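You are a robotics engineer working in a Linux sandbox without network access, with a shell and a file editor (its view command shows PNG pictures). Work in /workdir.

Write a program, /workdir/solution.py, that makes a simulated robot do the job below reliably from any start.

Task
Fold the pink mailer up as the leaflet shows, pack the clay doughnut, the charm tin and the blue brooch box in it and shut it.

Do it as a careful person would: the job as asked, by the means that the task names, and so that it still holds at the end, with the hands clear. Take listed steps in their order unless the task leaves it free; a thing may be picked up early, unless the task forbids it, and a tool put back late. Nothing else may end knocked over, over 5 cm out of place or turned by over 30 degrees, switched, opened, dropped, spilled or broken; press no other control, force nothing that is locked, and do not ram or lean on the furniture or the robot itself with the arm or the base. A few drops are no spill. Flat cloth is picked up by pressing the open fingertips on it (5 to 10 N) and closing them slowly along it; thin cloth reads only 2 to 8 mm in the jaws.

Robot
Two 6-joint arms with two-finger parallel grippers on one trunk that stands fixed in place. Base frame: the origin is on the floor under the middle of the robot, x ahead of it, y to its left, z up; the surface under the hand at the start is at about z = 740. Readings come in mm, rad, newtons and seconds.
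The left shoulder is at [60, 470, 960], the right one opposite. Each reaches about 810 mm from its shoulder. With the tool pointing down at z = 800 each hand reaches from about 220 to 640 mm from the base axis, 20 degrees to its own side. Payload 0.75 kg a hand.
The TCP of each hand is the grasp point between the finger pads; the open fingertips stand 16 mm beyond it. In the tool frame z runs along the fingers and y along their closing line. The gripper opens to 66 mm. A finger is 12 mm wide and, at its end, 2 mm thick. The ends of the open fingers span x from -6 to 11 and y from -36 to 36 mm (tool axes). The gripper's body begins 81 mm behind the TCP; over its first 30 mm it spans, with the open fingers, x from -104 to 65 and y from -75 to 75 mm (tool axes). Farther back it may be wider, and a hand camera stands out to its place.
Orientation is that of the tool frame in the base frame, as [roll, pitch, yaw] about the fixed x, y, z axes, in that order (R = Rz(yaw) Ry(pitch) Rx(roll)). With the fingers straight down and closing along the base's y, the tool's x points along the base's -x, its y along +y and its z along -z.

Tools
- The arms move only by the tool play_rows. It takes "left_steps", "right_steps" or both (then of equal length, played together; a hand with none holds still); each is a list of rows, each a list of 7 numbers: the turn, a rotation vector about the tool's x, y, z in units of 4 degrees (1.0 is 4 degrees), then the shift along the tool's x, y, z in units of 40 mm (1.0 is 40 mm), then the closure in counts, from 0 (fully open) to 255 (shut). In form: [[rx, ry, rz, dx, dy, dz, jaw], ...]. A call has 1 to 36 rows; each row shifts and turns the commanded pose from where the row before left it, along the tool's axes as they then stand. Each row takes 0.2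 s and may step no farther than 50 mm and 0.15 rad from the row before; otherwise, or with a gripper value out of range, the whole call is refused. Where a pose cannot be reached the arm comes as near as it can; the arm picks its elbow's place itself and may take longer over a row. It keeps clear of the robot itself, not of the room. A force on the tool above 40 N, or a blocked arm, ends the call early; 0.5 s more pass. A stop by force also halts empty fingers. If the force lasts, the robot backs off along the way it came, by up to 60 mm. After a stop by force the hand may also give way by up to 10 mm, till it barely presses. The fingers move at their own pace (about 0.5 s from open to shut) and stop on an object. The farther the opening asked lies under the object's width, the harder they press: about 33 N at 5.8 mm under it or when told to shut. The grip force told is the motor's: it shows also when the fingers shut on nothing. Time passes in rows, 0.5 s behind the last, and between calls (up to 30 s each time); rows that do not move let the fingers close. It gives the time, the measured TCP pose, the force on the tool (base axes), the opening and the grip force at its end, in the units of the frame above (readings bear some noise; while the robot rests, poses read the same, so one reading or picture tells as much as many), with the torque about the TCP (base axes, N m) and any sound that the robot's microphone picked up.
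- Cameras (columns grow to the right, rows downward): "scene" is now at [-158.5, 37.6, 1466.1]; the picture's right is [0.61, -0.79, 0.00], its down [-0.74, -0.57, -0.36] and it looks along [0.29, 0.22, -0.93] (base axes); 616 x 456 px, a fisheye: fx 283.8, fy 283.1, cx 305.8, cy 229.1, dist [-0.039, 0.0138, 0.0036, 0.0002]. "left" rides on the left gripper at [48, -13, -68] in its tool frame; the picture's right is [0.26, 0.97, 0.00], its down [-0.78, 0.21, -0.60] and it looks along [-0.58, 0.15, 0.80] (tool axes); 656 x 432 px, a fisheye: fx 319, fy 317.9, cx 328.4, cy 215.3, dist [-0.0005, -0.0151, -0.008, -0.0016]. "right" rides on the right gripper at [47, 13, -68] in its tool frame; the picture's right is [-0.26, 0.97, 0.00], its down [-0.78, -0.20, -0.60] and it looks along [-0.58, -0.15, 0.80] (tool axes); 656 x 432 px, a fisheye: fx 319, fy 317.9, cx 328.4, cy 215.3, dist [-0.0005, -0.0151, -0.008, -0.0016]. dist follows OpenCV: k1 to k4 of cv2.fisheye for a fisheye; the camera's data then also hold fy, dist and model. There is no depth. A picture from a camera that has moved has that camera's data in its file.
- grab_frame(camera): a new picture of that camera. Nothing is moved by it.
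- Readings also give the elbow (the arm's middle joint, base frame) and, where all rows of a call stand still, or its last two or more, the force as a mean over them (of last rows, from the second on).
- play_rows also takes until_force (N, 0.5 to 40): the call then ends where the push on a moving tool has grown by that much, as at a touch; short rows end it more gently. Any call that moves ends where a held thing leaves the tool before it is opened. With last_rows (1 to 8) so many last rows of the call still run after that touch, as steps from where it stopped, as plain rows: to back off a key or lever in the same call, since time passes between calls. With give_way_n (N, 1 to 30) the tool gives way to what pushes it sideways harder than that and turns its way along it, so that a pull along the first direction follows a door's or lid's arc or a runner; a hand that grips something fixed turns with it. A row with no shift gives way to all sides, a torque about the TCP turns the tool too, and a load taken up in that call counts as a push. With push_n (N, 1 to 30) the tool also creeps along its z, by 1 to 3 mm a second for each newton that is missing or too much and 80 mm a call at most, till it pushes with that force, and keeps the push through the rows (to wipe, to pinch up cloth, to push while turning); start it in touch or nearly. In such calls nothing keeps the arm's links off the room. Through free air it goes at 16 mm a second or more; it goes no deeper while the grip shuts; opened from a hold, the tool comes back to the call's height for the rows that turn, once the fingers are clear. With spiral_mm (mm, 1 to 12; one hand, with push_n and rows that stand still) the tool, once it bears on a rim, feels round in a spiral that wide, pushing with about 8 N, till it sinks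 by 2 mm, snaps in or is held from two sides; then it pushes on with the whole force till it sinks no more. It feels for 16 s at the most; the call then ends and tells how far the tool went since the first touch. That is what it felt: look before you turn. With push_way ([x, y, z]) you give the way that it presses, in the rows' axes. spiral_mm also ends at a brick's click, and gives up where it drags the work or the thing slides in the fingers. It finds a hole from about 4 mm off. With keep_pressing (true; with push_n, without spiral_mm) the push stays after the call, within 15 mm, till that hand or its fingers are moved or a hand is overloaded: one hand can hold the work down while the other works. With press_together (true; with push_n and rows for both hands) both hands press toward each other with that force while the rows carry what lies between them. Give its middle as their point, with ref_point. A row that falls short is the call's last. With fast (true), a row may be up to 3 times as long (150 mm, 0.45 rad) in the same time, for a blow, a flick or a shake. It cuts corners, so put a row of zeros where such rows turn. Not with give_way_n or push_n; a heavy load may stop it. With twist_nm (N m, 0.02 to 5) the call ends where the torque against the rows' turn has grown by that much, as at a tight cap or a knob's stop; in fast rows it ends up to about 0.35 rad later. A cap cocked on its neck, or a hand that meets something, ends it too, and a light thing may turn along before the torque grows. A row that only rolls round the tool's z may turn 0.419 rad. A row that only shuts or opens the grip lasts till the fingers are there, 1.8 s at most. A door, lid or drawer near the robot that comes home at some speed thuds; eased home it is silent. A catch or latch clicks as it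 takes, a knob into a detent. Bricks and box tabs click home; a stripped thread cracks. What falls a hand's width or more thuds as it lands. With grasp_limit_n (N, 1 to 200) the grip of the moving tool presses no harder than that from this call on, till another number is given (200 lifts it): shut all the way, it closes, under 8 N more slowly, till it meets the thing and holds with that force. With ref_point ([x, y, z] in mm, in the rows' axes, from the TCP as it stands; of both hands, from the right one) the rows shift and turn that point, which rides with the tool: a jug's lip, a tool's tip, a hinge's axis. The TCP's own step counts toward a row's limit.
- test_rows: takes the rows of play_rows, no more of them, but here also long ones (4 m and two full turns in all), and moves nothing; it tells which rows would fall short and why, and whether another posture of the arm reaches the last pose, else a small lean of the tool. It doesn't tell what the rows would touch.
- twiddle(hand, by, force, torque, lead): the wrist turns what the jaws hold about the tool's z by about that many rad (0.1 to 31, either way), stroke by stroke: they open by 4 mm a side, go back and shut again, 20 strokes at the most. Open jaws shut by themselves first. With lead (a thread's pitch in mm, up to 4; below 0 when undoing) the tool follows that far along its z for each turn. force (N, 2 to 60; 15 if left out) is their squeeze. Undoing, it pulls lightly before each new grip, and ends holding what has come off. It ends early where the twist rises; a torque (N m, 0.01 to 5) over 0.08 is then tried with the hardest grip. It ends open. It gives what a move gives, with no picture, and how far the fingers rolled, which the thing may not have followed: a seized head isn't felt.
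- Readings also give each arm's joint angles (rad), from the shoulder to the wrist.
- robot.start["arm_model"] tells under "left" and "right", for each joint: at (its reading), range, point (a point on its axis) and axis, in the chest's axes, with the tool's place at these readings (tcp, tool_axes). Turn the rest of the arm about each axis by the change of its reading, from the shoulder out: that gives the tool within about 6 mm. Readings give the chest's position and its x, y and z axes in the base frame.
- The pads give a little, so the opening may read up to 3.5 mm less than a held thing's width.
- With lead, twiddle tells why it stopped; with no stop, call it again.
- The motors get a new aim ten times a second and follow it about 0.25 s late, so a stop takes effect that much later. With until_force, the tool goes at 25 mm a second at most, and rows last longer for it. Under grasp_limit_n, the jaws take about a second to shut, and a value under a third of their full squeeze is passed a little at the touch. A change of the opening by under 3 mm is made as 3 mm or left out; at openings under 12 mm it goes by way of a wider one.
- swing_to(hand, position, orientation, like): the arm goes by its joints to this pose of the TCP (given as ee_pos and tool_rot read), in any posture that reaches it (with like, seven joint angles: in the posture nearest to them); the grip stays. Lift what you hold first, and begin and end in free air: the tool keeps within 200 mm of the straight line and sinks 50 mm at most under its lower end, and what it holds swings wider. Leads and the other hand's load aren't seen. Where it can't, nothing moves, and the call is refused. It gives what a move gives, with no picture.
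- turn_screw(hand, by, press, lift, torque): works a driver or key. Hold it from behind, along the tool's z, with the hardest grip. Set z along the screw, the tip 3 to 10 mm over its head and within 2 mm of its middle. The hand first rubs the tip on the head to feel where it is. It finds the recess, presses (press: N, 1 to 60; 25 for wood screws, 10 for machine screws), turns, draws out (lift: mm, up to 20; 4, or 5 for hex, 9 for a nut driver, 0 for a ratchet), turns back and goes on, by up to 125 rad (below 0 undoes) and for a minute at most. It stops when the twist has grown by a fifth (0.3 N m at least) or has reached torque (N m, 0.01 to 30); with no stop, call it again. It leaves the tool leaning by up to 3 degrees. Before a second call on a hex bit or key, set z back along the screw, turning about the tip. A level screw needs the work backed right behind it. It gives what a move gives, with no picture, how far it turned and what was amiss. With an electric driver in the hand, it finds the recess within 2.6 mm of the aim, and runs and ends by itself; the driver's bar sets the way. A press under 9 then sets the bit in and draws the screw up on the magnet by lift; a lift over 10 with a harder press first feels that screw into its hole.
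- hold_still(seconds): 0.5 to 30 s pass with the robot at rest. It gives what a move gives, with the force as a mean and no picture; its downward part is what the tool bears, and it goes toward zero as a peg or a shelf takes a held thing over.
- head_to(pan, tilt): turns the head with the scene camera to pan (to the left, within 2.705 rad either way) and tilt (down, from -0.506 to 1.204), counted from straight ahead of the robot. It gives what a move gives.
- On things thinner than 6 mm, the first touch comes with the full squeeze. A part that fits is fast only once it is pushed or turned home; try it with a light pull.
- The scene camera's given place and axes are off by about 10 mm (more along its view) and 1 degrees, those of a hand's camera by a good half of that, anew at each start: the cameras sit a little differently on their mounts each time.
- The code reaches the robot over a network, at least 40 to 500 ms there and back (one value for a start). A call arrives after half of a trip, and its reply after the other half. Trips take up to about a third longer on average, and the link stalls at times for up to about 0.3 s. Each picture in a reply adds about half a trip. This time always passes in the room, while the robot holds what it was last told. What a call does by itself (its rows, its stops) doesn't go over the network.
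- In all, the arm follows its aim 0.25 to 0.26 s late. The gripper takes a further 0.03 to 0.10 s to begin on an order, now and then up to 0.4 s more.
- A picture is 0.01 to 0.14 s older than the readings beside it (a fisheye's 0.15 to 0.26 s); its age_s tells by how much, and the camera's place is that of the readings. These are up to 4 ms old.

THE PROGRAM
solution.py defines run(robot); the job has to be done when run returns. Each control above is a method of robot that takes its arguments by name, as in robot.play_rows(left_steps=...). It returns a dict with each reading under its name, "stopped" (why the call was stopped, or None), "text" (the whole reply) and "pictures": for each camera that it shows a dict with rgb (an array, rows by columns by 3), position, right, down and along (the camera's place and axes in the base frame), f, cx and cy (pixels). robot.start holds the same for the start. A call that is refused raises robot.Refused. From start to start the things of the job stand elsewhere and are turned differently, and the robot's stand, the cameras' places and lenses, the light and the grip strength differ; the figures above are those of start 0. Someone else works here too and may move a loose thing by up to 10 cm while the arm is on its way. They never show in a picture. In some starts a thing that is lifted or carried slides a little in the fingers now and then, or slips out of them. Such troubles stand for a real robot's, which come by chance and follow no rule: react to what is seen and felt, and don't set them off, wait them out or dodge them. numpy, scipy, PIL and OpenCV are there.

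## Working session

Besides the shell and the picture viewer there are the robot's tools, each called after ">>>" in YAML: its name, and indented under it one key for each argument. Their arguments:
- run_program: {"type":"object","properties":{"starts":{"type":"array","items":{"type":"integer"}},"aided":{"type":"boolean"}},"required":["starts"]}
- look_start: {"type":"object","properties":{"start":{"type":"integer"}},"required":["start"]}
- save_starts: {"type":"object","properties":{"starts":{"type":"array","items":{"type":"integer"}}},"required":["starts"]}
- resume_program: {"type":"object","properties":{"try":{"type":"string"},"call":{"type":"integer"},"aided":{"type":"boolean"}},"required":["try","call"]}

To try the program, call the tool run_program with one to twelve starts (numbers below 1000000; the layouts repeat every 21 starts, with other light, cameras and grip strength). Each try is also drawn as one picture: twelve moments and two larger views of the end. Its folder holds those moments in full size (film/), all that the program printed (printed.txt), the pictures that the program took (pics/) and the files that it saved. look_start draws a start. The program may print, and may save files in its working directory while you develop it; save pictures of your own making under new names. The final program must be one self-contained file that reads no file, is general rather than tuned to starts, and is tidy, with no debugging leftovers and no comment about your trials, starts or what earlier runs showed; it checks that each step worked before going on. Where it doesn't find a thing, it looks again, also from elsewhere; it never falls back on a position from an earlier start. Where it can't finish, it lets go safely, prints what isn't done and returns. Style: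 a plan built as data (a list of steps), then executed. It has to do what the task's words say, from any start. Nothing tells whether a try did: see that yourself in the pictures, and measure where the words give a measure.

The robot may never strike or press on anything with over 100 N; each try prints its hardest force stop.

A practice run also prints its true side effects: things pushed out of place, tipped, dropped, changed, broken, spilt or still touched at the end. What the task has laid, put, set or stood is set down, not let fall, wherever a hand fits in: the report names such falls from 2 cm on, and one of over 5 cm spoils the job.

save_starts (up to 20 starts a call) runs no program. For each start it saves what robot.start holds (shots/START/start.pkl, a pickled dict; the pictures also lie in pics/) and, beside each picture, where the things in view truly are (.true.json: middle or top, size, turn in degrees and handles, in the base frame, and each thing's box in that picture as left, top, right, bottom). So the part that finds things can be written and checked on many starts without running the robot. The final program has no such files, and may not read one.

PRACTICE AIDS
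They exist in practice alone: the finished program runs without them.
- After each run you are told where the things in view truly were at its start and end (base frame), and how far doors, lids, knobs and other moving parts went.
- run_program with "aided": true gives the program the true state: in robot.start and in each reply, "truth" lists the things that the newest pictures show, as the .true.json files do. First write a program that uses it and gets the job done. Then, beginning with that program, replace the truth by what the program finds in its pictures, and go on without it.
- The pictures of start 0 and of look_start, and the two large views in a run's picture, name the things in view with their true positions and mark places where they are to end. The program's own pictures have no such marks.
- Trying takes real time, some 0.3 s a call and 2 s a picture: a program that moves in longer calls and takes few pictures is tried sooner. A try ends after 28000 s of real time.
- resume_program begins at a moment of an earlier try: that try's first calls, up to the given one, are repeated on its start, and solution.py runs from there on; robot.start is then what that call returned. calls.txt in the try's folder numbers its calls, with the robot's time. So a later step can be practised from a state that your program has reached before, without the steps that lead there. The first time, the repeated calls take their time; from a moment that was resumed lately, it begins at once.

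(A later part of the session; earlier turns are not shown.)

>>> run_program:
  starts: [1008,1009,1010,1011,1012,1013,1014,1015,1016,1017,1018,1019]

```text
start 1008: the program ran to its end; ended at 1037 s after 578 calls; force stops 0; side effects: none; picture: runs/058_start1008/film.png
truly, at the start (base frame, mm): pink mailer middle [255.0, 162.0, 741.0], turned -64.0 degrees; clay doughnut middle [548.0, -23.0, 749.0], turned -55.0 degrees; pink mailer inside top [259.0, 164.0, 743.0], turned -64.0 degrees; charm tin middle [440.0, -124.0, 750.0], turned -17.0 degrees; blue brooch box middle [478.0, 368.0, 750.0], turned 169.0 degrees; pink mailer right inner wall middle [330.0, 5.0, 741.0], turned to 0.0 degrees (shut 90.0, open 0.0); pink mailer right wall top middle [318.0, 31.0, 741.0], turned to 0.0 degrees (shut 90.0, open 0.0); pink mailer right outer wall middle [305.0, 58.0, 741.0], turned to -0.0 degrees (shut 90.0, open 0.0); pink mailer right front ear middle [229.0, 28.0, 741.0], turned to -0.0 degrees (shut 90.0, open 0.0); pink mailer right back ear middle [376.0, 98.0, 741.0], turned to 0.0 degrees (shut 90.0, open 0.0); pink mailer front wall middle [181.0, 126.0, 741.0], turned to 0.0 degrees (shut 90.0, open 0.0); pink mailer back wall middle [330.0, 198.0, 741.0], turned to -0.0 degrees (shut 90.0, open 0.0); pink mailer right lid wing middle [446.0, 147.0, 741.0], turned to 0.0 degrees (shut 90.0, open 0.0); pink mailer left lid wing middle [363.0, 320.0, 741.0], turned to 0.0 degrees (shut 90.0, open 0.0); pink mailer lid middle [403.0, 233.0, 741.0], turned to -0.0 degrees (shut 90.0, open 0.0); pink mailer tuck flap middle [473.0, 266.0, 741.0], turned to -0.0 degrees (shut 90.0, open 0.0)
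truly, at the end (base frame, mm): pink mailer right wall top middle [372.0, -40.0, 794.0], turned to 92.7 degrees (shut 90.0, open 0.0); pink mailer right outer wall middle [372.0, -44.0, 768.0], turned to 89.5 degrees (shut 90.0, open 0.0); pink mailer right inner wall middle [372.0, -37.0, 768.0], turned to 86.5 degrees (shut 90.0, open 0.0); pink mailer left wall top middle [369.0, 130.0, 794.0], turned to 91.0 degrees (shut 90.0, open 0.0); pink mailer right lid wing middle [372.0, -31.0, 773.0], turned to 92.9 degrees (shut 90.0, open 0.0); pink mailer left outer wall middle [369.0, 133.0, 768.0], turned to 89.5 degrees (shut 90.0, open 0.0); pink mailer left inner wall middle [369.0, 126.0, 768.0], turned to 88.2 degrees (shut 90.0, open 0.0); pink mailer left lid wing middle [370.0, 121.0, 773.0], turned to 93.8 degrees (shut 90.0, open 0.0); pink mailer lid middle [371.0, 45.0, 792.0], turned to 91.5 degrees (shut 90.0, open 0.0); pink mailer front wall middle [314.0, 44.0, 768.0], turned to 89.3 degrees (shut 90.0, open 0.0); pink mailer tuck flap middle [317.0, 44.0, 767.0], turned to 88.0 degrees (shut 90.0, open 0.0); mailer leaflet middle [718.0, 281.0, 873.0], turned -88.0 degrees
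truly, parts that move: pink mailer right inner wall turns from 90 (shut) to 0 (open) degrees: 0 at the start, 0 to 106.4 on the way, 86.5 at the end; pink mailer right wall top turns from 90 (shut) to 0 (open) degrees: 0 at the start, -0.1 to 98.4 on the way, 92.7 at the end; pink mailer right outer wall turns from 90 (shut) to 0 (open) degrees: -0 at the start, -0 to 90.5 on the way, 89.5 at the end; pink mailer right front ear turns from 90 (shut) to 0 (open) degrees: -0 at the start, -0.8 to 152.5 on the way, 89.5 at the end; pink mailer right back ear turns from 90 (shut) to 0 (open) degrees: 0 at the start, -0.9 to 166.3 on the way, 89.5 at the end; pink mailer front wall turns from 90 (shut) to 0 (open) degrees: 0 at the start, 0 to 139.1 on the way, 89.3 at the end; pink mailer back wall turns from 90 (shut) to 0 (open) degrees: -0 at the start, -0 to 138.1 on the way, 90.9 at the end; pink mailer right lid wing turns from 90 (shut) to 0 (open) degrees: 0 at the start, -5.2 to 158.6 on the way, 92.9 at the end
The mailer is folded, packed and shut.

start 1009: the program ran to its end; ended at 1126 s after 582 calls; force stops 0; side effects: none; picture: runs/058_start1009/film.png
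truly, at the start (base frame, mm): pink mailer middle [271.0, 151.0, 741.0], turned -58.0 degrees; clay doughnut middle [618.0, -193.0, 749.0], turned 81.0 degrees; pink mailer inside top [274.0, 153.0, 743.0], turned -58.0 degrees; charm tin middle [485.0, -110.0, 750.0], turned 3.0 degrees; blue brooch box middle [559.0, 355.0, 750.0], turned -97.0 degrees; pink mailer back wall middle [342.0, 195.0, 741.0], turned to -0.0 degrees (shut 90.0, open 0.0); pink mailer lid middle [411.0, 238.0, 741.0], turned to -0.0 degrees (shut 90.0, open 0.0); pink mailer left lid wing middle [361.0, 320.0, 741.0], turned to 0.0 degrees (shut 90.0, open 0.0); pink mailer left back ear middle [283.0, 287.0, 741.0], turned to 0.0 degrees (shut 90.0, open 0.0); pink mailer tuck flap middle [477.0, 278.0, 741.0], turned to -0.0 degrees (shut 90.0, open 0.0); pink mailer right lid wing middle [462.0, 156.0, 741.0], turned to 0.0 degrees (shut 90.0, open 0.0); pink mailer right back ear middle [398.0, 101.0, 741.0], turned to 0.0 degrees (shut 90.0, open 0.0); pink mailer left outer wall middle [210.0, 249.0, 741.0], turned to -0.0 degrees (shut 90.0, open 0.0); pink mailer left wall top middle [195.0, 274.0, 741.0], turned to 0.0 degrees (shut 90.0, open 0.0); pink mailer right outer wall middle [332.0, 53.0, 741.0], turned to -0.0 degrees (shut 90.0, open 0.0); pink mailer right front ear middle [259.0, 15.0, 741.0], turned to -0.0 degrees (shut 90.0, open 0.0)
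truly, at the end (base frame, mm): pink mailer right wall top middle [368.0, -31.0, 794.0], turned to 92.5 degrees (shut 90.0, open 0.0); pink mailer right outer wall middle [368.0, -34.0, 768.0], turned to 89.5 degrees (shut 90.0, open 0.0); pink mailer left wall top middle [362.0, 139.0, 794.0], turned to 92.8 degrees (shut 90.0, open 0.0); pink mailer right inner wall middle [368.0, -27.0, 768.0], turned to 86.7 degrees (shut 90.0, open 0.0); pink mailer left outer wall middle [361.0, 143.0, 768.0], turned to 89.5 degrees (shut 90.0, open 0.0); pink mailer left inner wall middle [362.0, 136.0, 768.0], turned to 86.4 degrees (shut 90.0, open 0.0); pink mailer left lid wing middle [362.0, 130.0, 773.0], turned to 93.5 degrees (shut 90.0, open 0.0); pink mailer lid middle [365.0, 54.0, 792.0], turned to 91.5 degrees (shut 90.0, open 0.0); pink mailer front wall middle [308.0, 52.0, 768.0], turned to 89.4 degrees (shut 90.0, open 0.0); pink mailer back wall middle [421.0, 56.0, 768.0], turned to 90.9 degrees (shut 90.0, open 0.0); mailer leaflet middle [755.0, 147.0, 873.0], turned -80.0 degrees
truly, parts that move: pink mailer back wall turns from 90 (shut) to 0 (open) degrees: -0 at the start, -0 to 138.3 on the way, 90.9 at the end; pink mailer lid turns from 90 (shut) to 0 (open) degrees: -0 at the start, -2.6 to 91.5 on the way, 91.5 at the end; pink mailer left lid wing turns from 90 (shut) to 0 (open) degrees: 0 at the start, 0 to 158.8 on the way, 93.5 at the end; pink mailer left back ear turns from 90 (shut) to 0 (open) degrees: 0 at the start, -5.3 to 139 on the way, 89.5 at the end; pink mailer tuck flap turns from 90 (shut) to 0 (open) degrees: -0 at the start, -1.2 to 118.6 on the way, 88 at the end; pink mailer right lid wing turns from 90 (shut) to 0 (open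) degrees: 0 at the start, -1.7 to 161.4 on the way, 94 at the end; pink mailer right back ear turns from 90 (shut) to 0 (open) degrees: 0 at the start, -0.9 to 163.3 on the way, 89.6 at the end; pink mailer left outer wall turns from 90 (shut) to 0 (open) degrees: -0 at the start, -3.1 to 90.5 on the way, 89.5 at the end
The mailer is folded, packed and shut.

start 1010: the program ran to its end; ended at 973 s after 572 calls; force stops 0; side effects: none; picture: runs/058_start1010/film.png
truly, at the start (base frame, mm): pink mailer middle [320.0, 81.0, 741.0], turned -74.0 degrees; clay doughnut middle [543.0, -78.0, 749.0], turned -145.0 degrees; pink mailer inside top [324.0, 82.0, 743.0], turned -74.0 degrees; charm tin middle [456.0, -53.0, 750.0], turned -109.0 degrees; blue brooch box middle [543.0, 415.0, 750.0], turned 47.0 degrees; pink mailer left back ear middle [369.0, 209.0, 741.0], turned to 0.0 degrees (shut 90.0, open 0.0); pink mailer left outer wall middle [289.0, 192.0, 741.0], turned to -0.0 degrees (shut 90.0, open 0.0); pink mailer left wall top middle [281.0, 221.0, 741.0], turned to 0.0 degrees (shut 90.0, open 0.0); pink mailer left lid wing middle [454.0, 219.0, 741.0], turned to 0.0 degrees (shut 90.0, open 0.0); pink mailer left inner wall middle [273.0, 249.0, 741.0], turned to 0.0 degrees (shut 90.0, open 0.0); pink mailer back wall middle [400.0, 104.0, 741.0], turned to -0.0 degrees (shut 90.0, open 0.0); pink mailer lid middle [479.0, 126.0, 741.0], turned to -0.0 degrees (shut 90.0, open 0.0); pink mailer left front ear middle [212.0, 165.0, 741.0], turned to -0.0 degrees (shut 90.0, open 0.0); pink mailer right front ear middle [271.0, -46.0, 741.0], turned to -0.0 degrees (shut 90.0, open 0.0); pink mailer front wall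 middle [241.0, 59.0, 741.0], turned to 0.0 degrees (shut 90.0, open 0.0); pink mailer tuck flap middle [554.0, 147.0, 741.0], turned to -0.0 degrees (shut 90.0, open 0.0)
truly, at the end (base frame, mm): pink mailer right wall top middle [363.0, -36.0, 795.0], turned to 88.6 degrees (shut 90.0, open 0.0); pink mailer right outer wall middle [363.0, -40.0, 768.0], turned to 89.5 degrees (shut 90.0, open 0.0); pink mailer left wall top middle [365.0, 134.0, 794.0], turned to 91.9 degrees (shut 90.0, open 0.0); pink mailer right inner wall middle [363.0, -32.0, 769.0], turned to 90.7 degrees (shut 90.0, open 0.0); pink mailer left outer wall middle [365.0, 137.0, 768.0], turned to 89.5 degrees (shut 90.0, open 0.0); pink mailer left inner wall middle [365.0, 130.0, 768.0], turned to 87.3 degrees (shut 90.0, open 0.0); pink mailer left lid wing middle [366.0, 125.0, 773.0], turned to 93.5 degrees (shut 90.0, open 0.0); pink mailer lid middle [365.0, 49.0, 792.0], turned to 91.5 degrees (shut 90.0, open 0.0); pink mailer front wall middle [308.0, 50.0, 768.0], turned to 89.3 degrees (shut 90.0, open 0.0); mailer leaflet middle [733.0, 189.0, 873.0], turned -78.0 degrees
truly, parts that move: pink mailer left back ear turns from 90 (shut) to 0 (open) degrees: 0 at the start, -4.5 to 139.2 on the way, 89.5 at the end; pink mailer left outer wall turns from 90 (shut) to 0 (open) degrees: -0 at the start, -2.7 to 90.5 on the way, 89.5 at the end; pink mailer left wall top turns from 90 (shut) to 0 (open) degrees: 0 at the start, 0 to 93.7 on the way, 91.9 at the end; pink mailer left lid wing turns from 90 (shut) to 0 (open) degrees: 0 at the start, -0.5 to 159.8 on the way, 93.5 at the end; pink mailer left inner wall turns from 90 (shut) to 0 (open) degrees: 0 at the start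, 0 to 107.7 on the way, 87.3 at the end; pink mailer back wall turns from 90 (shut) to 0 (open) degrees: -0 at the start, -0 to 137.9 on the way, 90.9 at the end; pink mailer lid turns from 90 (shut) to 0 (open) degrees: -0 at the start, -1.5 to 91.5 on the way, 91.5 at the end; pink mailer left front ear turns from 90 (shut) to 0 (open) degrees: -0 at the start, -4.3 to 152.1 on the way, 89.5 at the end
The mailer is folded, packed and shut.

start 1011: the program ran to its end; ended at 954 s after 537 calls; force stops 0; side effects: none; picture: runs/058_start1011/film.png
truly, at the start (base frame, mm): pink mailer middle [303.0, 159.0, 741.0], turned -96.0 degrees; clay doughnut middle [434.0, -149.0, 749.0], turned 62.0 degrees; pink mailer inside top [307.0, 159.0, 743.0], turned -96.0 degrees; charm tin middle [576.0, 1.0, 750.0], turned 87.0 degrees; blue brooch box middle [511.0, 413.0, 750.0], turned 119.0 degrees; pink mailer right inner wall middle [283.0, -14.0, 741.0], turned to 0.0 degrees (shut 90.0, open 0.0); pink mailer right wall top middle [286.0, 15.0, 741.0], turned to 0.0 degrees (shut 90.0, open 0.0); pink mailer right back ear middle [372.0, 41.0, 741.0], turned to 0.0 degrees (shut 90.0, open 0.0); pink mailer right outer wall middle [290.0, 45.0, 741.0], turned to -0.0 degrees (shut 90.0, open 0.0); pink mailer left inner wall middle [322.0, 332.0, 741.0], turned to 0.0 degrees (shut 90.0, open 0.0); pink mailer left wall top middle [319.0, 303.0, 741.0], turned to 0.0 degrees (shut 90.0, open 0.0); pink mailer left back ear middle [396.0, 259.0, 741.0], turned to 0.0 degrees (shut 90.0, open 0.0); pink mailer left outer wall middle [316.0, 274.0, 741.0], turned to -0.0 degrees (shut 90.0, open 0.0); pink mailer right lid wing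 middle [457.0, 45.0, 741.0], turned to 0.0 degrees (shut 90.0, open 0.0); pink mailer right front ear middle [209.0, 60.0, 741.0], turned to -0.0 degrees (shut 90.0, open 0.0); pink mailer left lid wing middle [478.0, 236.0, 741.0], turned to 0.0 degrees (shut 90.0, open 0.0)
truly, at the end (base frame, mm): pink mailer right wall top middle [362.0, -30.0, 794.0], turned to 92.2 degrees (shut 90.0, open 0.0); pink mailer left wall top middle [360.0, 141.0, 794.0], turned to 92.6 degrees (shut 90.0, open 0.0); pink mailer right outer wall middle [362.0, -33.0, 768.0], turned to 89.5 degrees (shut 90.0, open 0.0); pink mailer right inner wall middle [362.0, -26.0, 768.0], turned to 87.0 degrees (shut 90.0, open 0.0); pink mailer right lid wing middle [362.0, -21.0, 773.0], turned to 90.4 degrees (shut 90.0, open 0.0); pink mailer left outer wall middle [360.0, 144.0, 768.0], turned to 89.5 degrees (shut 90.0, open 0.0); pink mailer left inner wall middle [360.0, 137.0, 768.0], turned to 86.6 degrees (shut 90.0, open 0.0); pink mailer left lid wing middle [360.0, 131.0, 773.0], turned to 94.1 degrees (shut 90.0, open 0.0); pink mailer lid middle [362.0, 56.0, 792.0], turned to 91.2 degrees (shut 90.0, open 0.0); pink mailer front wall middle [304.0, 55.0, 768.0], turned to 89.3 degrees (shut 90.0, open 0.0); pink mailer tuck flap middle [307.0, 55.0, 767.0], turned to 88.3 degrees (shut 90.0, open 0.0); pink mailer back wall middle [417.0, 57.0, 768.0], turned to 91.2 degrees (shut 90.0, open 0.0); mailer leaflet middle [759.0, 195.0, 873.0], turned -103.0 degrees
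truly, parts that move: pink mailer right inner wall turns from 90 (shut) to 0 (open) degrees: 0 at the start, 0 to 105.9 on the way, 87 at the end; pink mailer right wall top turns from 90 (shut) to 0 (open) degrees: 0 at the start, -0.2 to 98.4 on the way, 92.2 at the end; pink mailer right back ear turns from 90 (shut) to 0 (open) degrees: 0 at the start, -0.9 to 163.7 on the way, 89.5 at the end; pink mailer right outer wall turns from 90 (shut) to 0 (open) degrees: -0 at the start, -0.1 to 90.5 on the way, 89.5 at the end; pink mailer left inner wall turns from 90 (shut) to 0 (open) degrees: 0 at the start, 0 to 106.1 on the way, 86.6 at the end; pink mailer left wall top turns from 90 (shut) to 0 (open) degrees: 0 at the start, 0 to 94.1 on the way, 92.6 at the end; pink mailer left back ear turns from 90 (shut) to 0 (open) degrees: 0 at the start, -5.9 to 141.2 on the way, 89.5 at the end; pink mailer left outer wall turns from 90 (shut) to 0 (open) degrees: -0 at the start, -2.2 to 90.6 on the way, 89.5 at the end
The mailer is folded, packed and shut.

start 1012: the program ran to its end; ended at 1188 s after 571 calls; force stops 0; side effects: none; picture: runs/058_start1012/film.png
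truly, at the start (base frame, mm): pink mailer middle [251.0, 25.0, 741.0], turned -75.0 degrees; clay doughnut middle [471.0, -120.0, 749.0], turned 95.0 degrees; pink mailer inside top [255.0, 26.0, 743.0], turned -75.0 degrees; charm tin middle [536.0, -97.0, 750.0], turned 2.0 degrees; blue brooch box middle [314.0, 311.0, 750.0], turned 79.0 degrees; pink mailer left lid wing middle [386.0, 161.0, 741.0], turned to 0.0 degrees (shut 90.0, open 0.0); pink mailer tuck flap middle [485.0, 88.0, 741.0], turned to -0.0 degrees (shut 90.0, open 0.0); mailer leaflet middle [738.0, 207.0, 873.0], turned -91.0 degrees; pink mailer left back ear middle [302.0, 152.0, 741.0], turned to 0.0 degrees (shut 90.0, open 0.0); pink mailer right outer wall middle [280.0, -86.0, 741.0], turned to -0.0 degrees (shut 90.0, open 0.0); pink mailer right wall top middle [288.0, -115.0, 741.0], turned to 0.0 degrees (shut 90.0, open 0.0); pink mailer lid middle [410.0, 68.0, 741.0], turned to -0.0 degrees (shut 90.0, open 0.0); pink mailer right inner wall middle [296.0, -143.0, 741.0], turned to 0.0 degrees (shut 90.0, open 0.0); pink mailer right back ear middle [358.0, -60.0, 741.0], turned to 0.0 degrees (shut 90.0, open 0.0); pink mailer right front ear middle [200.0, -101.0, 741.0], turned to -0.0 degrees (shut 90.0, open 0.0); pink mailer back wall middle [331.0, 47.0, 741.0], turned to -0.0 degrees (shut 90.0, open 0.0)
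truly, at the end (base frame, mm): pink mailer right wall top middle [377.0, -26.0, 794.0], turned to 92.4 degrees (shut 90.0, open 0.0); pink mailer left wall top middle [374.0, 144.0, 794.0], turned to 91.4 degrees (shut 90.0, open 0.0); pink mailer right outer wall middle [377.0, -30.0, 768.0], turned to 89.5 degrees (shut 90.0, open 0.0); pink mailer right inner wall middle [377.0, -23.0, 768.0], turned to 86.8 degrees (shut 90.0, open 0.0); pink mailer right lid wing middle [377.0, -17.0, 773.0], turned to 94.4 degrees (shut 90.0, open 0.0); pink mailer left outer wall middle [374.0, 147.0, 768.0], turned to 89.5 degrees (shut 90.0, open 0.0); pink mailer left inner wall middle [374.0, 140.0, 768.0], turned to 87.8 degrees (shut 90.0, open 0.0); pink mailer left lid wing middle [374.0, 135.0, 773.0], turned to 93.6 degrees (shut 90.0, open 0.0); pink mailer lid middle [376.0, 59.0, 792.0], turned to 91.4 degrees (shut 90.0, open 0.0); pink mailer front wall middle [319.0, 58.0, 768.0], turned to 89.4 degrees (shut 90.0, open 0.0); pink mailer back wall middle [431.0, 60.0, 768.0], turned to 91.0 degrees (shut 90.0, open 0.0); mailer leaflet middle [738.0, 207.0, 873.0], turned -91.0 degrees
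truly, parts that move: pink mailer left lid wing turns from 90 (shut) to 0 (open) degrees: 0 at the start, 0 to 159.1 on the way, 93.6 at the end; pink mailer tuck flap turns from 90 (shut) to 0 (open) degrees: -0 at the start, -0.2 to 121.1 on the way, 88.1 at the end; pink mailer left back ear turns from 90 (shut) to 0 (open) degrees: 0 at the start, -5.4 to 138.3 on the way, 89.5 at the end; pink mailer right outer wall turns from 90 (shut) to 0 (open) degrees: -0 at the start, -0 to 90.5 on the way, 89.5 at the end; pink mailer right wall top turns from 90 (shut) to 0 (open) degrees: 0 at the start, -0.1 to 98.5 on the way, 92.4 at the end; pink mailer lid turns from 90 (shut) to 0 (open) degrees: -0 at the start, -2.2 to 91.5 on the way, 91.4 at the end; pink mailer right inner wall turns from 90 (shut) to 0 (open) degrees: 0 at the start, 0 to 107.5 on the way, 86.8 at the end; pink mailer right back ear turns from 90 (shut) to 0 (open) degrees: 0 at the start, -0.9 to 164.1 on the way, 89.5 at the end
The mailer is folded, packed and shut.

start 1013: the program ran to its end; ended at 1031 s after 580 calls; force stops 0; side effects: none; picture: runs/058_start1013/film.png
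truly, at the start (base frame, mm): pink mailer middle [332.0, 218.0, 741.0], turned -111.0 degrees; clay doughnut middle [335.0, -42.0, 749.0], turned -122.0 degrees; pink mailer inside top [336.0, 216.0, 743.0], turned -111.0 degrees; charm tin middle [563.0, -137.0, 750.0], turned 35.0 degrees; blue brooch box middle [532.0, 422.0, 750.0], turned -123.0 degrees; pink mailer right inner wall middle [271.0, 55.0, 741.0], turned to 0.0 degrees (shut 90.0, open 0.0); pink mailer right wall top middle [281.0, 82.0, 741.0], turned to 0.0 degrees (shut 90.0, open 0.0); pink mailer right outer wall middle [292.0, 110.0, 741.0], turned to -0.0 degrees (shut 90.0, open 0.0); pink mailer right back ear middle [370.0, 87.0, 741.0], turned to 0.0 degrees (shut 90.0, open 0.0); pink mailer left inner wall middle [393.0, 381.0, 741.0], turned to 0.0 degrees (shut 90.0, open 0.0); pink mailer left wall top middle [383.0, 354.0, 741.0], turned to 0.0 degrees (shut 90.0, open 0.0); pink mailer left outer wall middle [372.0, 326.0, 741.0], turned to -0.0 degrees (shut 90.0, open 0.0); pink mailer left front ear middle [294.0, 349.0, 741.0], turned to -0.0 degrees (shut 90.0, open 0.0); pink mailer right front ear middle [217.0, 144.0, 741.0], turned to -0.0 degrees (shut 90.0, open 0.0); pink mailer left back ear middle [447.0, 292.0, 741.0], turned to 0.0 degrees (shut 90.0, open 0.0); pink mailer right lid wing middle [454.0, 70.0, 741.0], turned to 0.0 degrees (shut 90.0, open 0.0)
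truly, at the end (base frame, mm): pink mailer right wall top middle [364.0, -24.0, 794.0], turned to 92.5 degrees (shut 90.0, open 0.0); pink mailer right outer wall middle [364.0, -27.0, 768.0], turned to 89.5 degrees (shut 90.0, open 0.0); pink mailer left wall top middle [359.0, 147.0, 795.0], turned to 88.5 degrees (shut 90.0, open 0.0); pink mailer right inner wall middle [364.0, -20.0, 768.0], turned to 86.8 degrees (shut 90.0, open 0.0); pink mailer right lid wing middle [364.0, -14.0, 773.0], turned to 94.0 degrees (shut 90.0, open 0.0); pink mailer left outer wall middle [359.0, 150.0, 768.0], turned to 89.5 degrees (shut 90.0, open 0.0); pink mailer left inner wall middle [359.0, 143.0, 769.0], turned to 90.7 degrees (shut 90.0, open 0.0); pink mailer left lid wing middle [360.0, 137.0, 773.0], turned to 94.0 degrees (shut 90.0, open 0.0); pink mailer lid middle [362.0, 62.0, 792.0], turned to 91.5 degrees (shut 90.0, open 0.0); pink mailer front wall middle [305.0, 60.0, 768.0], turned to 89.3 degrees (shut 90.0, open 0.0); pink mailer back wall middle [417.0, 63.0, 768.0], turned to 90.9 degrees (shut 90.0, open 0.0)
truly, parts that move: pink mailer right inner wall turns from 90 (shut) to 0 (open) degrees: 0 at the start, 0 to 109.5 on the way, 86.8 at the end; pink mailer right wall top turns from 90 (shut) to 0 (open) degrees: 0 at the start, -0.1 to 98.6 on the way, 92.5 at the end; pink mailer right outer wall turns from 90 (shut) to 0 (open) degrees: -0 at the start, -0 to 90.6 on the way, 89.5 at the end; pink mailer right back ear turns from 90 (shut) to 0 (open) degrees: 0 at the start, -0.9 to 165.6 on the way, 89.6 at the end; pink mailer left inner wall turns from 90 (shut) to 0 (open) degrees: 0 at the start, 0 to 110.9 on the way, 90.7 at the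 end; pink mailer left wall top turns from 90 (shut) to 0 (open) degrees: 0 at the start, 0 to 97.5 on the way, 88.5 at the end; pink mailer left outer wall turns from 90 (shut) to 0 (open) degrees: -0 at the start, -2.8 to 90.5 on the way, 89.5 at the end; pink mailer left front ear turns from 90 (shut) to 0 (open) degrees: -0 at the start, -6 to 152.5 on the way, 89.5 at the end
The mailer is folded, packed and shut.

start 1014: the program ran to its end; ended at 1059 s after 572 calls; force stops 0; side effects: none; picture: runs/058_start1014/film.png
truly, at the start (base frame, mm): pink mailer middle [287.0, 189.0, 741.0], turned -90.0 degrees; clay doughnut middle [476.0, -88.0, 749.0], turned 107.0 degrees; pink mailer inside top [291.0, 189.0, 743.0], turned -90.0 degrees; charm tin middle [467.0, 17.0, 750.0], turned 7.0 degrees; blue brooch box middle [553.0, 336.0, 750.0], turned 100.0 degrees; pink mailer right inner wall middle [288.0, 15.0, 741.0], turned to 0.0 degrees (shut 90.0, open 0.0); pink mailer right wall top middle [287.0, 44.0, 741.0], turned to 0.0 degrees (shut 90.0, open 0.0); pink mailer right back ear middle [369.0, 79.0, 741.0], turned to 0.0 degrees (shut 90.0, open 0.0); pink mailer right outer wall middle [287.0, 74.0, 741.0], turned to -0.0 degrees (shut 90.0, open 0.0); pink mailer left back ear middle [368.0, 299.0, 741.0], turned to 0.0 degrees (shut 90.0, open 0.0); pink mailer left outer wall middle [286.0, 304.0, 741.0], turned to -0.0 degrees (shut 90.0, open 0.0); pink mailer left wall top middle [286.0, 334.0, 741.0], turned to 0.0 degrees (shut 90.0, open 0.0); pink mailer left inner wall middle [286.0, 363.0, 741.0], turned to 0.0 degrees (shut 90.0, open 0.0); pink mailer right lid wing middle [453.0, 93.0, 741.0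], turned to 0.0 degrees (shut 90.0, open 0.0); pink mailer left lid wing middle [452.0, 286.0, 741.0], turned to 0.0 degrees (shut 90.0, open 0.0); pink mailer back wall middle [370.0, 189.0, 741.0], turned to -0.0 degrees (shut 90.0, open 0.0)
truly, at the end (base frame, mm): pink mailer right wall top middle [363.0, -24.0, 794.0], turned to 92.0 degrees (shut 90.0, open 0.0); pink mailer left wall top middle [360.0, 146.0, 794.0], turned to 92.8 degrees (shut 90.0, open 0.0); pink mailer right outer wall middle [363.0, -28.0, 768.0], turned to 89.5 degrees (shut 90.0, open 0.0); pink mailer right inner wall middle [362.0, -21.0, 768.0], turned to 87.2 degrees (shut 90.0, open 0.0); pink mailer right lid wing middle [363.0, -15.0, 773.0], turned to 92.8 degrees (shut 90.0, open 0.0); pink mailer left outer wall middle [360.0, 149.0, 768.0], turned to 89.5 degrees (shut 90.0, open 0.0); pink mailer left inner wall middle [360.0, 142.0, 768.0], turned to 86.4 degrees (shut 90.0, open 0.0); pink mailer left lid wing middle [360.0, 136.0, 773.0], turned to 94.4 degrees (shut 90.0, open 0.0); pink mailer lid middle [362.0, 61.0, 792.0], turned to 91.3 degrees (shut 90.0, open 0.0); pink mailer front wall middle [304.0, 60.0, 768.0], turned to 89.4 degrees (shut 90.0, open 0.0); pink mailer back wall middle [417.0, 62.0, 768.0], turned to 91.1 degrees (shut 90.0, open 0.0); mailer leaflet middle [726.0, 254.0, 873.0], turned -92.0 degrees
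truly, parts that move: pink mailer right inner wall turns from 90 (shut) to 0 (open) degrees: 0 at the start, 0 to 107.5 on the way, 87.2 at the end; pink mailer right wall top turns from 90 (shut) to 0 (open) degrees: 0 at the start, -0.2 to 98.3 on the way, 92 at the end; pink mailer right back ear turns from 90 (shut) to 0 (open) degrees: 0 at the start, -0.9 to 164.5 on the way, 89.6 at the end; pink mailer right outer wall turns from 90 (shut) to 0 (open) degrees: -0 at the start, -0 to 90.5 on the way, 89.5 at the end; pink mailer left back ear turns from 90 (shut) to 0 (open) degrees: 0 at the start, -4.8 to 141.2 on the way, 89.5 at the end; pink mailer left outer wall turns from 90 (shut) to 0 (open) degrees: -0 at the start, -2.8 to 90.5 on the way, 89.5 at the end; pink mailer left wall top turns from 90 (shut) to 0 (open) degrees: 0 at the start, 0 to 95.1 on the way, 92.8 at the end; pink mailer left inner wall turns from 90 (shut) to 0 (open) degrees: 0 at the start, 0 to 107.9 on the way, 86.4 at the end
The mailer is folded, packed and shut.

start 1015: the program ran to its end; ended at 1142 s after 555 calls; force stops 0; side effects: none; picture: runs/058_start1015/film.png
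truly, at the start (base frame, mm): pink mailer middle [321.0, 183.0, 741.0], turned -93.0 degrees; clay doughnut middle [599.0, -123.0, 749.0], turned -114.0 degrees; pink mailer inside top [325.0, 183.0, 743.0], turned -93.0 degrees; charm tin middle [499.0, -17.0, 750.0], turned -116.0 degrees; blue brooch box middle [597.0, 349.0, 750.0], turned 179.0 degrees; pink mailer left outer wall middle [327.0, 298.0, 741.0], turned to -0.0 degrees (shut 90.0, open 0.0); pink mailer back wall middle [404.0, 178.0, 741.0], turned to -0.0 degrees (shut 90.0, open 0.0); pink mailer left back ear middle [408.0, 288.0, 741.0], turned to 0.0 degrees (shut 90.0, open 0.0); pink mailer left wall top middle [329.0, 328.0, 741.0], turned to 0.0 degrees (shut 90.0, open 0.0); pink mailer front wall middle [238.0, 188.0, 741.0], turned to 0.0 degrees (shut 90.0, open 0.0); pink mailer left front ear middle [245.0, 297.0, 741.0], turned to -0.0 degrees (shut 90.0, open 0.0); pink mailer left inner wall middle [330.0, 357.0, 741.0], turned to 0.0 degrees (shut 90.0, open 0.0); pink mailer left lid wing middle [491.0, 270.0, 741.0], turned to 0.0 degrees (shut 90.0, open 0.0); pink mailer lid middle [485.0, 174.0, 741.0], turned to -0.0 degrees (shut 90.0, open 0.0); pink mailer right outer wall middle [314.0, 68.0, 741.0], turned to -0.0 degrees (shut 90.0, open 0.0); pink mailer right back ear middle [396.0, 69.0, 741.0], turned to 0.0 degrees (shut 90.0, open 0.0)
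truly, at the end (base frame, mm): pink mailer right wall top middle [370.0, -26.0, 794.0], turned to 92.6 degrees (shut 90.0, open 0.0); pink mailer right outer wall middle [370.0, -29.0, 768.0], turned to 89.5 degrees (shut 90.0, open 0.0); pink mailer left wall top middle [363.0, 144.0, 795.0], turned to 86.5 degrees (shut 90.0, open 0.0); pink mailer right inner wall middle [370.0, -22.0, 768.0], turned to 86.6 degrees (shut 90.0, open 0.0); pink mailer right lid wing middle [370.0, -16.0, 773.0], turned to 93.6 degrees (shut 90.0, open 0.0); pink mailer left outer wall middle [362.0, 148.0, 768.0], turned to 89.5 degrees (shut 90.0, open 0.0); pink mailer left inner wall middle [363.0, 141.0, 769.0], turned to 92.8 degrees (shut 90.0, open 0.0); pink mailer left lid wing middle [363.0, 135.0, 773.0], turned to 94.4 degrees (shut 90.0, open 0.0); pink mailer lid middle [367.0, 59.0, 792.0], turned to 91.4 degrees (shut 90.0, open 0.0); pink mailer front wall middle [310.0, 57.0, 768.0], turned to 89.3 degrees (shut 90.0, open 0.0); pink mailer back wall middle [422.0, 62.0, 768.0], turned to 91.0 degrees (shut 90.0, open 0.0)
truly, parts that move: pink mailer left outer wall turns from 90 (shut) to 0 (open) degrees: -0 at the start, -3 to 90.5 on the way, 89.5 at the end; pink mailer back wall turns from 90 (shut) to 0 (open) degrees: -0 at the start, -0 to 137.4 on the way, 91 at the end; pink mailer left back ear turns from 90 (shut) to 0 (open) degrees: 0 at the start, -3.6 to 141.5 on the way, 89.5 at the end; pink mailer left wall top turns from 90 (shut) to 0 (open) degrees: 0 at the start, 0 to 94.1 on the way, 86.5 at the end; pink mailer front wall turns from 90 (shut) to 0 (open) degrees: 0 at the start, 0 to 138.4 on the way, 89.3 at the end; pink mailer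 left front ear turns from 90 (shut) to 0 (open) degrees: -0 at the start, -5.1 to 153.2 on the way, 89.5 at the end; pink mailer left inner wall turns from 90 (shut) to 0 (open) degrees: 0 at the start, 0 to 109.3 on the way, 92.8 at the end; pink mailer left lid wing turns from 90 (shut) to 0 (open) degrees: 0 at the start, -0.3 to 160.4 on the way, 94.4 at the end
The mailer is folded, packed and shut.

start 1016: the program ran to its end; ended at 1005 s after 552 calls; force stops 0; side effects: none; picture: runs/058_start1016/film.png
truly, at the start (base frame, mm): pink mailer middle [352.0, 174.0, 741.0], turned -85.0 degrees; clay doughnut middle [537.0, -145.0, 749.0], turned -80.0 degrees; pink mailer inside top [356.0, 175.0, 743.0], turned -85.0 degrees; charm tin middle [496.0, -37.0, 750.0], turned -91.0 degrees; blue brooch box middle [566.0, 388.0, 750.0], turned -146.0 degrees; pink mailer left back ear middle [424.0, 291.0, 741.0], turned to 0.0 degrees (shut 90.0, open 0.0); pink mailer left wall top middle [339.0, 319.0, 741.0], turned to 0.0 degrees (shut 90.0, open 0.0); pink mailer left outer wall middle [342.0, 289.0, 741.0], turned to -0.0 degrees (shut 90.0, open 0.0); pink mailer left inner wall middle [337.0, 348.0, 741.0], turned to 0.0 degrees (shut 90.0, open 0.0); pink mailer right front ear middle [280.0, 58.0, 741.0], turned to -0.0 degrees (shut 90.0, open 0.0); pink mailer right inner wall middle [367.0, 1.0, 741.0], turned to 0.0 degrees (shut 90.0, open 0.0); pink mailer left lid wing middle [508.0, 284.0, 741.0], turned to 0.0 degrees (shut 90.0, open 0.0); pink mailer left front ear middle [261.0, 277.0, 741.0], turned to -0.0 degrees (shut 90.0, open 0.0); pink mailer right wall top middle [364.0, 30.0, 741.0], turned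 to 0.0 degrees (shut 90.0, open 0.0); pink mailer back wall middle [435.0, 181.0, 741.0], turned to -0.0 degrees (shut 90.0, open 0.0); pink mailer right outer wall middle [362.0, 60.0, 741.0], turned to -0.0 degrees (shut 90.0, open 0.0)
truly, at the end (base frame, mm): pink mailer right wall top middle [374.0, -30.0, 794.0], turned to 92.0 degrees (shut 90.0, open 0.0); pink mailer right outer wall middle [374.0, -33.0, 768.0], turned to 89.5 degrees (shut 90.0, open 0.0); pink mailer left wall top middle [368.0, 140.0, 795.0], turned to 89.3 degrees (shut 90.0, open 0.0); pink mailer right inner wall middle [374.0, -26.0, 768.0], turned to 87.2 degrees (shut 90.0, open 0.0); pink mailer right lid wing middle [374.0, -21.0, 773.0], turned to 93.9 degrees (shut 90.0, open 0.0); pink mailer left outer wall middle [368.0, 144.0, 768.0], turned to 89.5 degrees (shut 90.0, open 0.0); pink mailer left inner wall middle [368.0, 136.0, 769.0], turned to 89.9 degrees (shut 90.0, open 0.0); pink mailer left lid wing middle [369.0, 131.0, 773.0], turned to 93.5 degrees (shut 90.0, open 0.0); pink mailer lid middle [372.0, 55.0, 792.0], turned to 91.5 degrees (shut 90.0, open 0.0); pink mailer front wall middle [314.0, 53.0, 768.0], turned to 89.3 degrees (shut 90.0, open 0.0); pink mailer tuck flap middle [317.0, 53.0, 767.0], turned to 88.0 degrees (shut 90.0, open 0.0); mailer leaflet middle [753.0, 235.0, 873.0], turned -96.0 degrees
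truly, parts that move: pink mailer left back ear turns from 90 (shut) to 0 (open) degrees: 0 at the start, -8.4 to 140.3 on the way, 89.5 at the end; pink mailer left wall top turns from 90 (shut) to 0 (open) degrees: 0 at the start, 0 to 98.9 on the way, 89.3 at the end; pink mailer left outer wall turns from 90 (shut) to 0 (open) degrees: -0 at the start, -3.4 to 90.5 on the way, 89.5 at the end; pink mailer left inner wall turns from 90 (shut) to 0 (open) degrees: 0 at the start, 0 to 109 on the way, 89.9 at the end; pink mailer right front ear turns from 90 (shut) to 0 (open) degrees: -0 at the start, -8.6 to 152.9 on the way, 89.5 at the end; pink mailer right inner wall turns from 90 (shut) to 0 (open) degrees: 0 at the start, 0 to 107.9 on the way, 87.2 at the end; pink mailer left lid wing turns from 90 (shut) to 0 (open) degrees: 0 at the start, 0 to 159 on the way, 93.5 at the end; pink mailer left front ear turns from 90 (shut) to 0 (open) degrees: -0 at the start, -9.8 to 152.3 on the way, 89.5 at the end
The mailer is folded, packed and shut.

start 1017: the program ran to its end; ended at 1023 s after 577 calls; force stops 0; side effects: none; picture: runs/058_start1017/film.png
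truly, at the start (base frame, mm): pink mailer middle [318.0, 175.0, 741.0], turned -122.0 degrees; clay doughnut middle [576.0, -44.0, 749.0], turned 92.0 degrees; pink mailer inside top [322.0, 173.0, 743.0], turned -122.0 degrees; charm tin middle [383.0, -178.0, 750.0], turned 34.0 degrees; blue brooch box middle [552.0, 362.0, 750.0], turned 132.0 degrees; pink mailer right lid wing middle [406.0, 5.0, 741.0], turned to 0.0 degrees (shut 90.0, open 0.0); pink mailer right back ear middle [328.0, 38.0, 741.0], turned to 0.0 degrees (shut 90.0, open 0.0); pink mailer right inner wall middle [225.0, 28.0, 741.0], turned to 0.0 degrees (shut 90.0, open 0.0); pink mailer right wall top middle [240.0, 53.0, 741.0], turned to 0.0 degrees (shut 90.0, open 0.0); pink mailer right outer wall middle [256.0, 78.0, 741.0], turned to -0.0 degrees (shut 90.0, open 0.0); pink mailer lid middle [457.0, 87.0, 741.0], turned to -0.0 degrees (shut 90.0, open 0.0); pink mailer back wall middle [388.0, 130.0, 741.0], turned to -0.0 degrees (shut 90.0, open 0.0); pink mailer left inner wall middle [412.0, 322.0, 741.0], turned to 0.0 degrees (shut 90.0, open 0.0); pink mailer tuck flap middle [522.0, 45.0, 741.0], turned to -0.0 degrees (shut 90.0, open 0.0); pink mailer left wall top middle [396.0, 297.0, 741.0], turned to 0.0 degrees (shut 90.0, open 0.0); pink mailer left outer wall middle [380.0, 272.0, 741.0], turned to -0.0 degrees (shut 90.0, open 0.0)
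truly, at the end (base frame, mm): pink mailer right wall top middle [376.0, -38.0, 795.0], turned to 86.6 degrees (shut 90.0, open 0.0); pink mailer right outer wall middle [376.0, -41.0, 768.0], turned to 89.5 degrees (shut 90.0, open 0.0); pink mailer left wall top middle [372.0, 133.0, 794.0], turned to 92.5 degrees (shut 90.0, open 0.0); pink mailer right inner wall middle [376.0, -34.0, 769.0], turned to 92.6 degrees (shut 90.0, open 0.0); pink mailer left outer wall middle [372.0, 136.0, 768.0], turned to 89.5 degrees (shut 90.0, open 0.0); pink mailer left lid wing middle [373.0, 125.0, 773.0], turned to 89.2 degrees (shut 90.0, open 0.0); pink mailer left inner wall middle [372.0, 129.0, 768.0], turned to 86.7 degrees (shut 90.0, open 0.0); pink mailer lid middle [375.0, 48.0, 792.0], turned to 91.5 degrees (shut 90.0, open 0.0); pink mailer front wall middle [317.0, 46.0, 768.0], turned to 89.4 degrees (shut 90.0, open 0.0); pink mailer tuck flap middle [320.0, 46.0, 767.0], turned to 88.0 degrees (shut 90.0, open 0.0); pink mailer back wall middle [430.0, 49.0, 768.0], turned to 90.9 degrees (shut 90.0, open 0.0)
truly, parts that move: pink mailer right lid wing turns from 90 (shut) to 0 (open) degrees: 0 at the start, -4.3 to 160 on the way, 93.8 at the end; pink mailer right back ear turns from 90 (shut) to 0 (open) degrees: 0 at the start, -0.8 to 166.7 on the way, 89.7 at the end; pink mailer right inner wall turns from 90 (shut) to 0 (open) degrees: 0 at the start, 0 to 110.2 on the way, 92.6 at the end; pink mailer right wall top turns from 90 (shut) to 0 (open) degrees: 0 at the start, -0.1 to 98.6 on the way, 86.6 at the end; pink mailer right outer wall turns from 90 (shut) to 0 (open) degrees: -0 at the start, -0 to 90.5 on the way, 89.5 at the end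; pink mailer lid turns from 90 (shut) to 0 (open) degrees: -0 at the start, -1.4 to 91.5 on the way, 91.5 at the end; pink mailer back wall turns from 90 (shut) to 0 (open) degrees: -0 at the start, -0 to 138.7 on the way, 90.9 at the end; pink mailer left inner wall turns from 90 (shut) to 0 (open) degrees: 0 at the start, 0 to 109.9 on the way, 86.7 at the end
The mailer is folded, packed and shut.

start 1018: the program ran to its end; ended at 1005 s after 556 calls; force stops 0; side effects: none; picture: runs/058_start1018/film.png
truly, at the start (base frame, mm): pink mailer middle [427.0, 168.0, 741.0], turned -60.0 degrees; clay doughnut middle [530.0, -173.0, 749.0], turned 30.0 degrees; pink mailer inside top [430.0, 170.0, 743.0], turned -60.0 degrees; charm tin middle [444.0, -124.0, 750.0], turned -21.0 degrees; blue brooch box middle [444.0, 393.0, 750.0], turned -150.0 degrees; pink mailer left back ear middle [443.0, 304.0, 741.0], turned to 0.0 degrees (shut 90.0, open 0.0); pink mailer left inner wall middle [340.0, 318.0, 741.0], turned to 0.0 degrees (shut 90.0, open 0.0); pink mailer left wall top middle [354.0, 293.0, 741.0], turned to 0.0 degrees (shut 90.0, open 0.0); pink mailer left outer wall middle [369.0, 267.0, 741.0], turned to -0.0 degrees (shut 90.0, open 0.0); pink mailer left lid wing middle [522.0, 334.0, 741.0], turned to 0.0 degrees (shut 90.0, open 0.0); pink mailer right front ear middle [411.0, 32.0, 741.0], turned to -0.0 degrees (shut 90.0, open 0.0); pink mailer left front ear middle [301.0, 222.0, 741.0], turned to -0.0 degrees (shut 90.0, open 0.0); pink mailer back wall middle [499.0, 209.0, 741.0], turned to -0.0 degrees (shut 90.0, open 0.0); pink mailer lid middle [569.0, 250.0, 741.0], turned to -0.0 degrees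 (shut 90.0, open 0.0); pink mailer front wall middle [355.0, 126.0, 741.0], turned to 0.0 degrees (shut 90.0, open 0.0); pink mailer right wall top middle [499.0, 42.0, 741.0], turned to 0.0 degrees (shut 90.0, open 0.0)
truly, at the end (base frame, mm): pink mailer right wall top middle [365.0, -31.0, 794.0], turned to 92.4 degrees (shut 90.0, open 0.0); pink mailer left wall top middle [363.0, 140.0, 795.0], turned to 86.1 degrees (shut 90.0, open 0.0); pink mailer right outer wall middle [365.0, -34.0, 768.0], turned to 89.5 degrees (shut 90.0, open 0.0); pink mailer right inner wall middle [365.0, -27.0, 768.0], turned to 86.8 degrees (shut 90.0, open 0.0); pink mailer right lid wing middle [365.0, -21.0, 773.0], turned to 94.0 degrees (shut 90.0, open 0.0); pink mailer left outer wall middle [363.0, 143.0, 768.0], turned to 89.5 degrees (shut 90.0, open 0.0); pink mailer left inner wall middle [363.0, 136.0, 769.0], turned to 93.1 degrees (shut 90.0, open 0.0); pink mailer left lid wing middle [364.0, 130.0, 773.0], turned to 93.6 degrees (shut 90.0, open 0.0); pink mailer lid middle [365.0, 55.0, 792.0], turned to 91.4 degrees (shut 90.0, open 0.0); pink mailer front wall middle [307.0, 54.0, 768.0], turned to 89.3 degrees (shut 90.0, open 0.0); pink mailer back wall middle [420.0, 55.0, 768.0], turned to 91.0 degrees (shut 90.0, open 0.0)
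truly, parts that move: pink mailer left back ear turns from 90 (shut) to 0 (open) degrees: 0 at the start, -6.1 to 141.3 on the way, 89.5 at the end; pink mailer left inner wall turns from 90 (shut) to 0 (open) degrees: 0 at the start, 0 to 108.9 on the way, 93.1 at the end; pink mailer left wall top turns from 90 (shut) to 0 (open) degrees: 0 at the start, 0 to 96 on the way, 86.1 at the end; pink mailer left outer wall turns from 90 (shut) to 0 (open) degrees: -0 at the start, -2.5 to 90.5 on the way, 89.5 at the end; pink mailer left lid wing turns from 90 (shut) to 0 (open) degrees: 0 at the start, -1.4 to 159.3 on the way, 93.6 at the end; pink mailer right front ear turns from 90 (shut) to 0 (open) degrees: -0 at the start, -2.2 to 151.9 on the way, 89.5 at the end; pink mailer left front ear turns from 90 (shut) to 0 (open) degrees: -0 at the start, -6.3 to 152.5 on the way, 89.5 at the end; pink mailer back wall turns from 90 (shut) to 0 (open) degrees: -0 at the start, -0 to 138.7 on the way, 91 at the end
The mailer is folded, packed and shut.

start 1019: the program ran to its end; ended at 1166 s after 598 calls; force stops 0; side effects: none; picture: runs/058_start1019/film.png
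truly, at the start (base frame, mm): pink mailer middle [360.0, 47.0, 741.0], turned -60.0 degrees; clay doughnut middle [622.0, -143.0, 749.0], turned -169.0 degrees; pink mailer inside top [363.0, 49.0, 743.0], turned -60.0 degrees; charm tin middle [554.0, -90.0, 750.0], turned -13.0 degrees; blue brooch box middle [555.0, 322.0, 750.0], turned 102.0 degrees; pink mailer right front ear middle [344.0, -89.0, 741.0], turned to -0.0 degrees (shut 90.0, open 0.0); pink mailer right outer wall middle [417.0, -53.0, 741.0], turned to -0.0 degrees (shut 90.0, open 0.0); pink mailer right wall top middle [432.0, -79.0, 741.0], turned to 0.0 degrees (shut 90.0, open 0.0); pink mailer front wall middle [288.0, 5.0, 741.0], turned to 0.0 degrees (shut 90.0, open 0.0); pink mailer left outer wall middle [302.0, 146.0, 741.0], turned to -0.0 degrees (shut 90.0, open 0.0); pink mailer left wall top middle [287.0, 172.0, 741.0], turned to 0.0 degrees (shut 90.0, open 0.0); pink mailer right inner wall middle [447.0, -104.0, 741.0], turned to 0.0 degrees (shut 90.0, open 0.0); pink mailer left back ear middle [375.0, 182.0, 741.0], turned to 0.0 degrees (shut 90.0, open 0.0); pink mailer left inner wall middle [272.0, 197.0, 741.0], turned to 0.0 degrees (shut 90.0, open 0.0); pink mailer left front ear middle [234.0, 100.0, 741.0], turned to -0.0 degrees (shut 90.0, open 0.0); pink mailer right back ear middle [485.0, -7.0, 741.0], turned to 0.0 degrees (shut 90.0, open 0.0)
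truly, at the end (base frame, mm): pink mailer right wall top middle [360.0, -32.0, 794.0], turned to 92.1 degrees (shut 90.0, open 0.0); pink mailer left wall top middle [353.0, 138.0, 794.0], turned to 92.4 degrees (shut 90.0, open 0.0); pink mailer right outer wall middle [360.0, -35.0, 768.0], turned to 89.5 degrees (shut 90.0, open 0.0); pink mailer right inner wall middle [359.0, -28.0, 768.0], turned to 87.2 degrees (shut 90.0, open 0.0); pink mailer right lid wing middle [359.0, -23.0, 773.0], turned to 93.5 degrees (shut 90.0, open 0.0); pink mailer left outer wall middle [353.0, 142.0, 768.0], turned to 89.5 degrees (shut 90.0, open 0.0); pink mailer left inner wall middle [353.0, 135.0, 768.0], turned to 86.8 degrees (shut 90.0, open 0.0); pink mailer left lid wing middle [353.0, 129.0, 773.0], turned to 94.6 degrees (shut 90.0, open 0.0); pink mailer lid middle [357.0, 53.0, 792.0], turned to 91.3 degrees (shut 90.0, open 0.0); pink mailer front wall middle [299.0, 51.0, 768.0], turned to 89.4 degrees (shut 90.0, open 0.0); pink mailer back wall middle [412.0, 55.0, 768.0], turned to 91.1 degrees (shut 90.0, open 0.0)
truly, parts that move: pink mailer right front ear turns from 90 (shut) to 0 (open) degrees: -0 at the start, -6.7 to 155.3 on the way, 89.5 at the end; pink mailer right outer wall turns from 90 (shut) to 0 (open) degrees: -0 at the start, -0 to 90.5 on the way, 89.5 at the end; pink mailer right wall top turns from 90 (shut) to 0 (open) degrees: 0 at the start, -0.1 to 98.8 on the way, 92.1 at the end; pink mailer front wall turns from 90 (shut) to 0 (open) degrees: 0 at the start, 0 to 139.6 on the way, 89.4 at the end; pink mailer left outer wall turns from 90 (shut) to 0 (open) degrees: -0 at the start, -3.1 to 90.5 on the way, 89.5 at the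 end; pink mailer left wall top turns from 90 (shut) to 0 (open) degrees: 0 at the start, 0 to 98.2 on the way, 92.4 at the end; pink mailer right inner wall turns from 90 (shut) to 0 (open) degrees: 0 at the start, 0 to 107.8 on the way, 87.2 at the end; pink mailer left back ear turns from 90 (shut) to 0 (open) degrees: 0 at the start, -6.5 to 139.9 on the way, 89.5 at the end
The mailer is folded, packed and shut.
```

```bash
cd /workdir && cp /tmp/final_058.py old/final_058.py && ls runs/058_start1008 runs/058_start1008/film && ls runs/058_start1008/pics | tail -30 && tail -60 runs/058_start1008/calls.txt | cut -c1-140
```

```text
runs/058_start1008:
calls.txt
film
film.png
pics
printed.txt
solution.py

runs/058_start1008/film:
00_0s.png
01_54s.png
02_110s.png
03_161s.png
04_273s.png
05_339s.png
06_501s.png
07_615s.png
08_767s.png
09_892s.png
10_1013s.png
11_1037s.png
597_left.json
597_left.png
598_right.json
598_right.png
600_left.json
600_left.png
601_right.json
601_right.png
605_left.json
605_left.png
606_right.json
606_right.png
609_left.json
609_left.png
610_right.json
610_right.png
611_scene.json
611_scene.png
620_left.json
620_left.png
621_right.json
621_right.png
622_scene.json
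622_scene.png
623_left.json
623_left.png
624_right.json
624_right.png
625_scene.json
625_scene.png
519 945.2 s swing_to
520 947.9 s play_rows
521 948.0 s grab_frame
522 952.0 s play_rows
523 952.1 s grab_frame
524 954.7 s play_rows
525 954.9 s grab_frame
526 957.2 s play_rows
527 960.6 s play_rows
528 962.1 s play_rows
529 963.3 s play_rows
530 968.8 s play_rows
531 968.9 s grab_frame
532 969.1 s grab_frame
533 972.6 s play_rows
534 973.6 s play_rows
535 975.0 s play_rows
536 976.2 s play_rows
537 978.5 s play_rows
538 979.7 s play_rows
539 979.8 s grab_frame
540 982.7 s play_rows
541 984.9 s play_rows
542 986.6 s play_rows
543 990.4 s play_rows
544 992.5 s play_rows
545 992.6 s grab_frame
546 992.8 s grab_frame
547 994.9 s play_rows
548 998.2 s play_rows
549 999.3 s play_rows
550 999.4 s grab_frame
551 999.7 s grab_frame
552 1001.0 s play_rows
553 1001.1 s grab_frame
554 1001.3 s grab_frame
555 1002.8 s play_rows
556 1003.7 s swing_to
557 1004.5 s swing_to
558 1004.7 s grab_frame
559 1005.0 s grab_frame
560 1010.5 s play_rows
561 1012.7 s play_rows
562 1012.9 s grab_frame
563 1013.1 s grab_frame
564 1013.3 s grab_frame
565 1015.5 s play_rows
566 1016.6 s play_rows
567 1017.4 s play_rows
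568 1018.2 s play_rows
569 1026.9 s hold_still
570 1029.1 s play_rows
571 1031.1 s play_rows
572 1034.8 s hold_still
573 1034.9 s grab_frame
574 1035.1 s grab_frame
575 1035.4 s grab_frame
576 1036.2 s grab_frame
577 1036.4 s grab_frame
578 1036.6 s grab_frame
```

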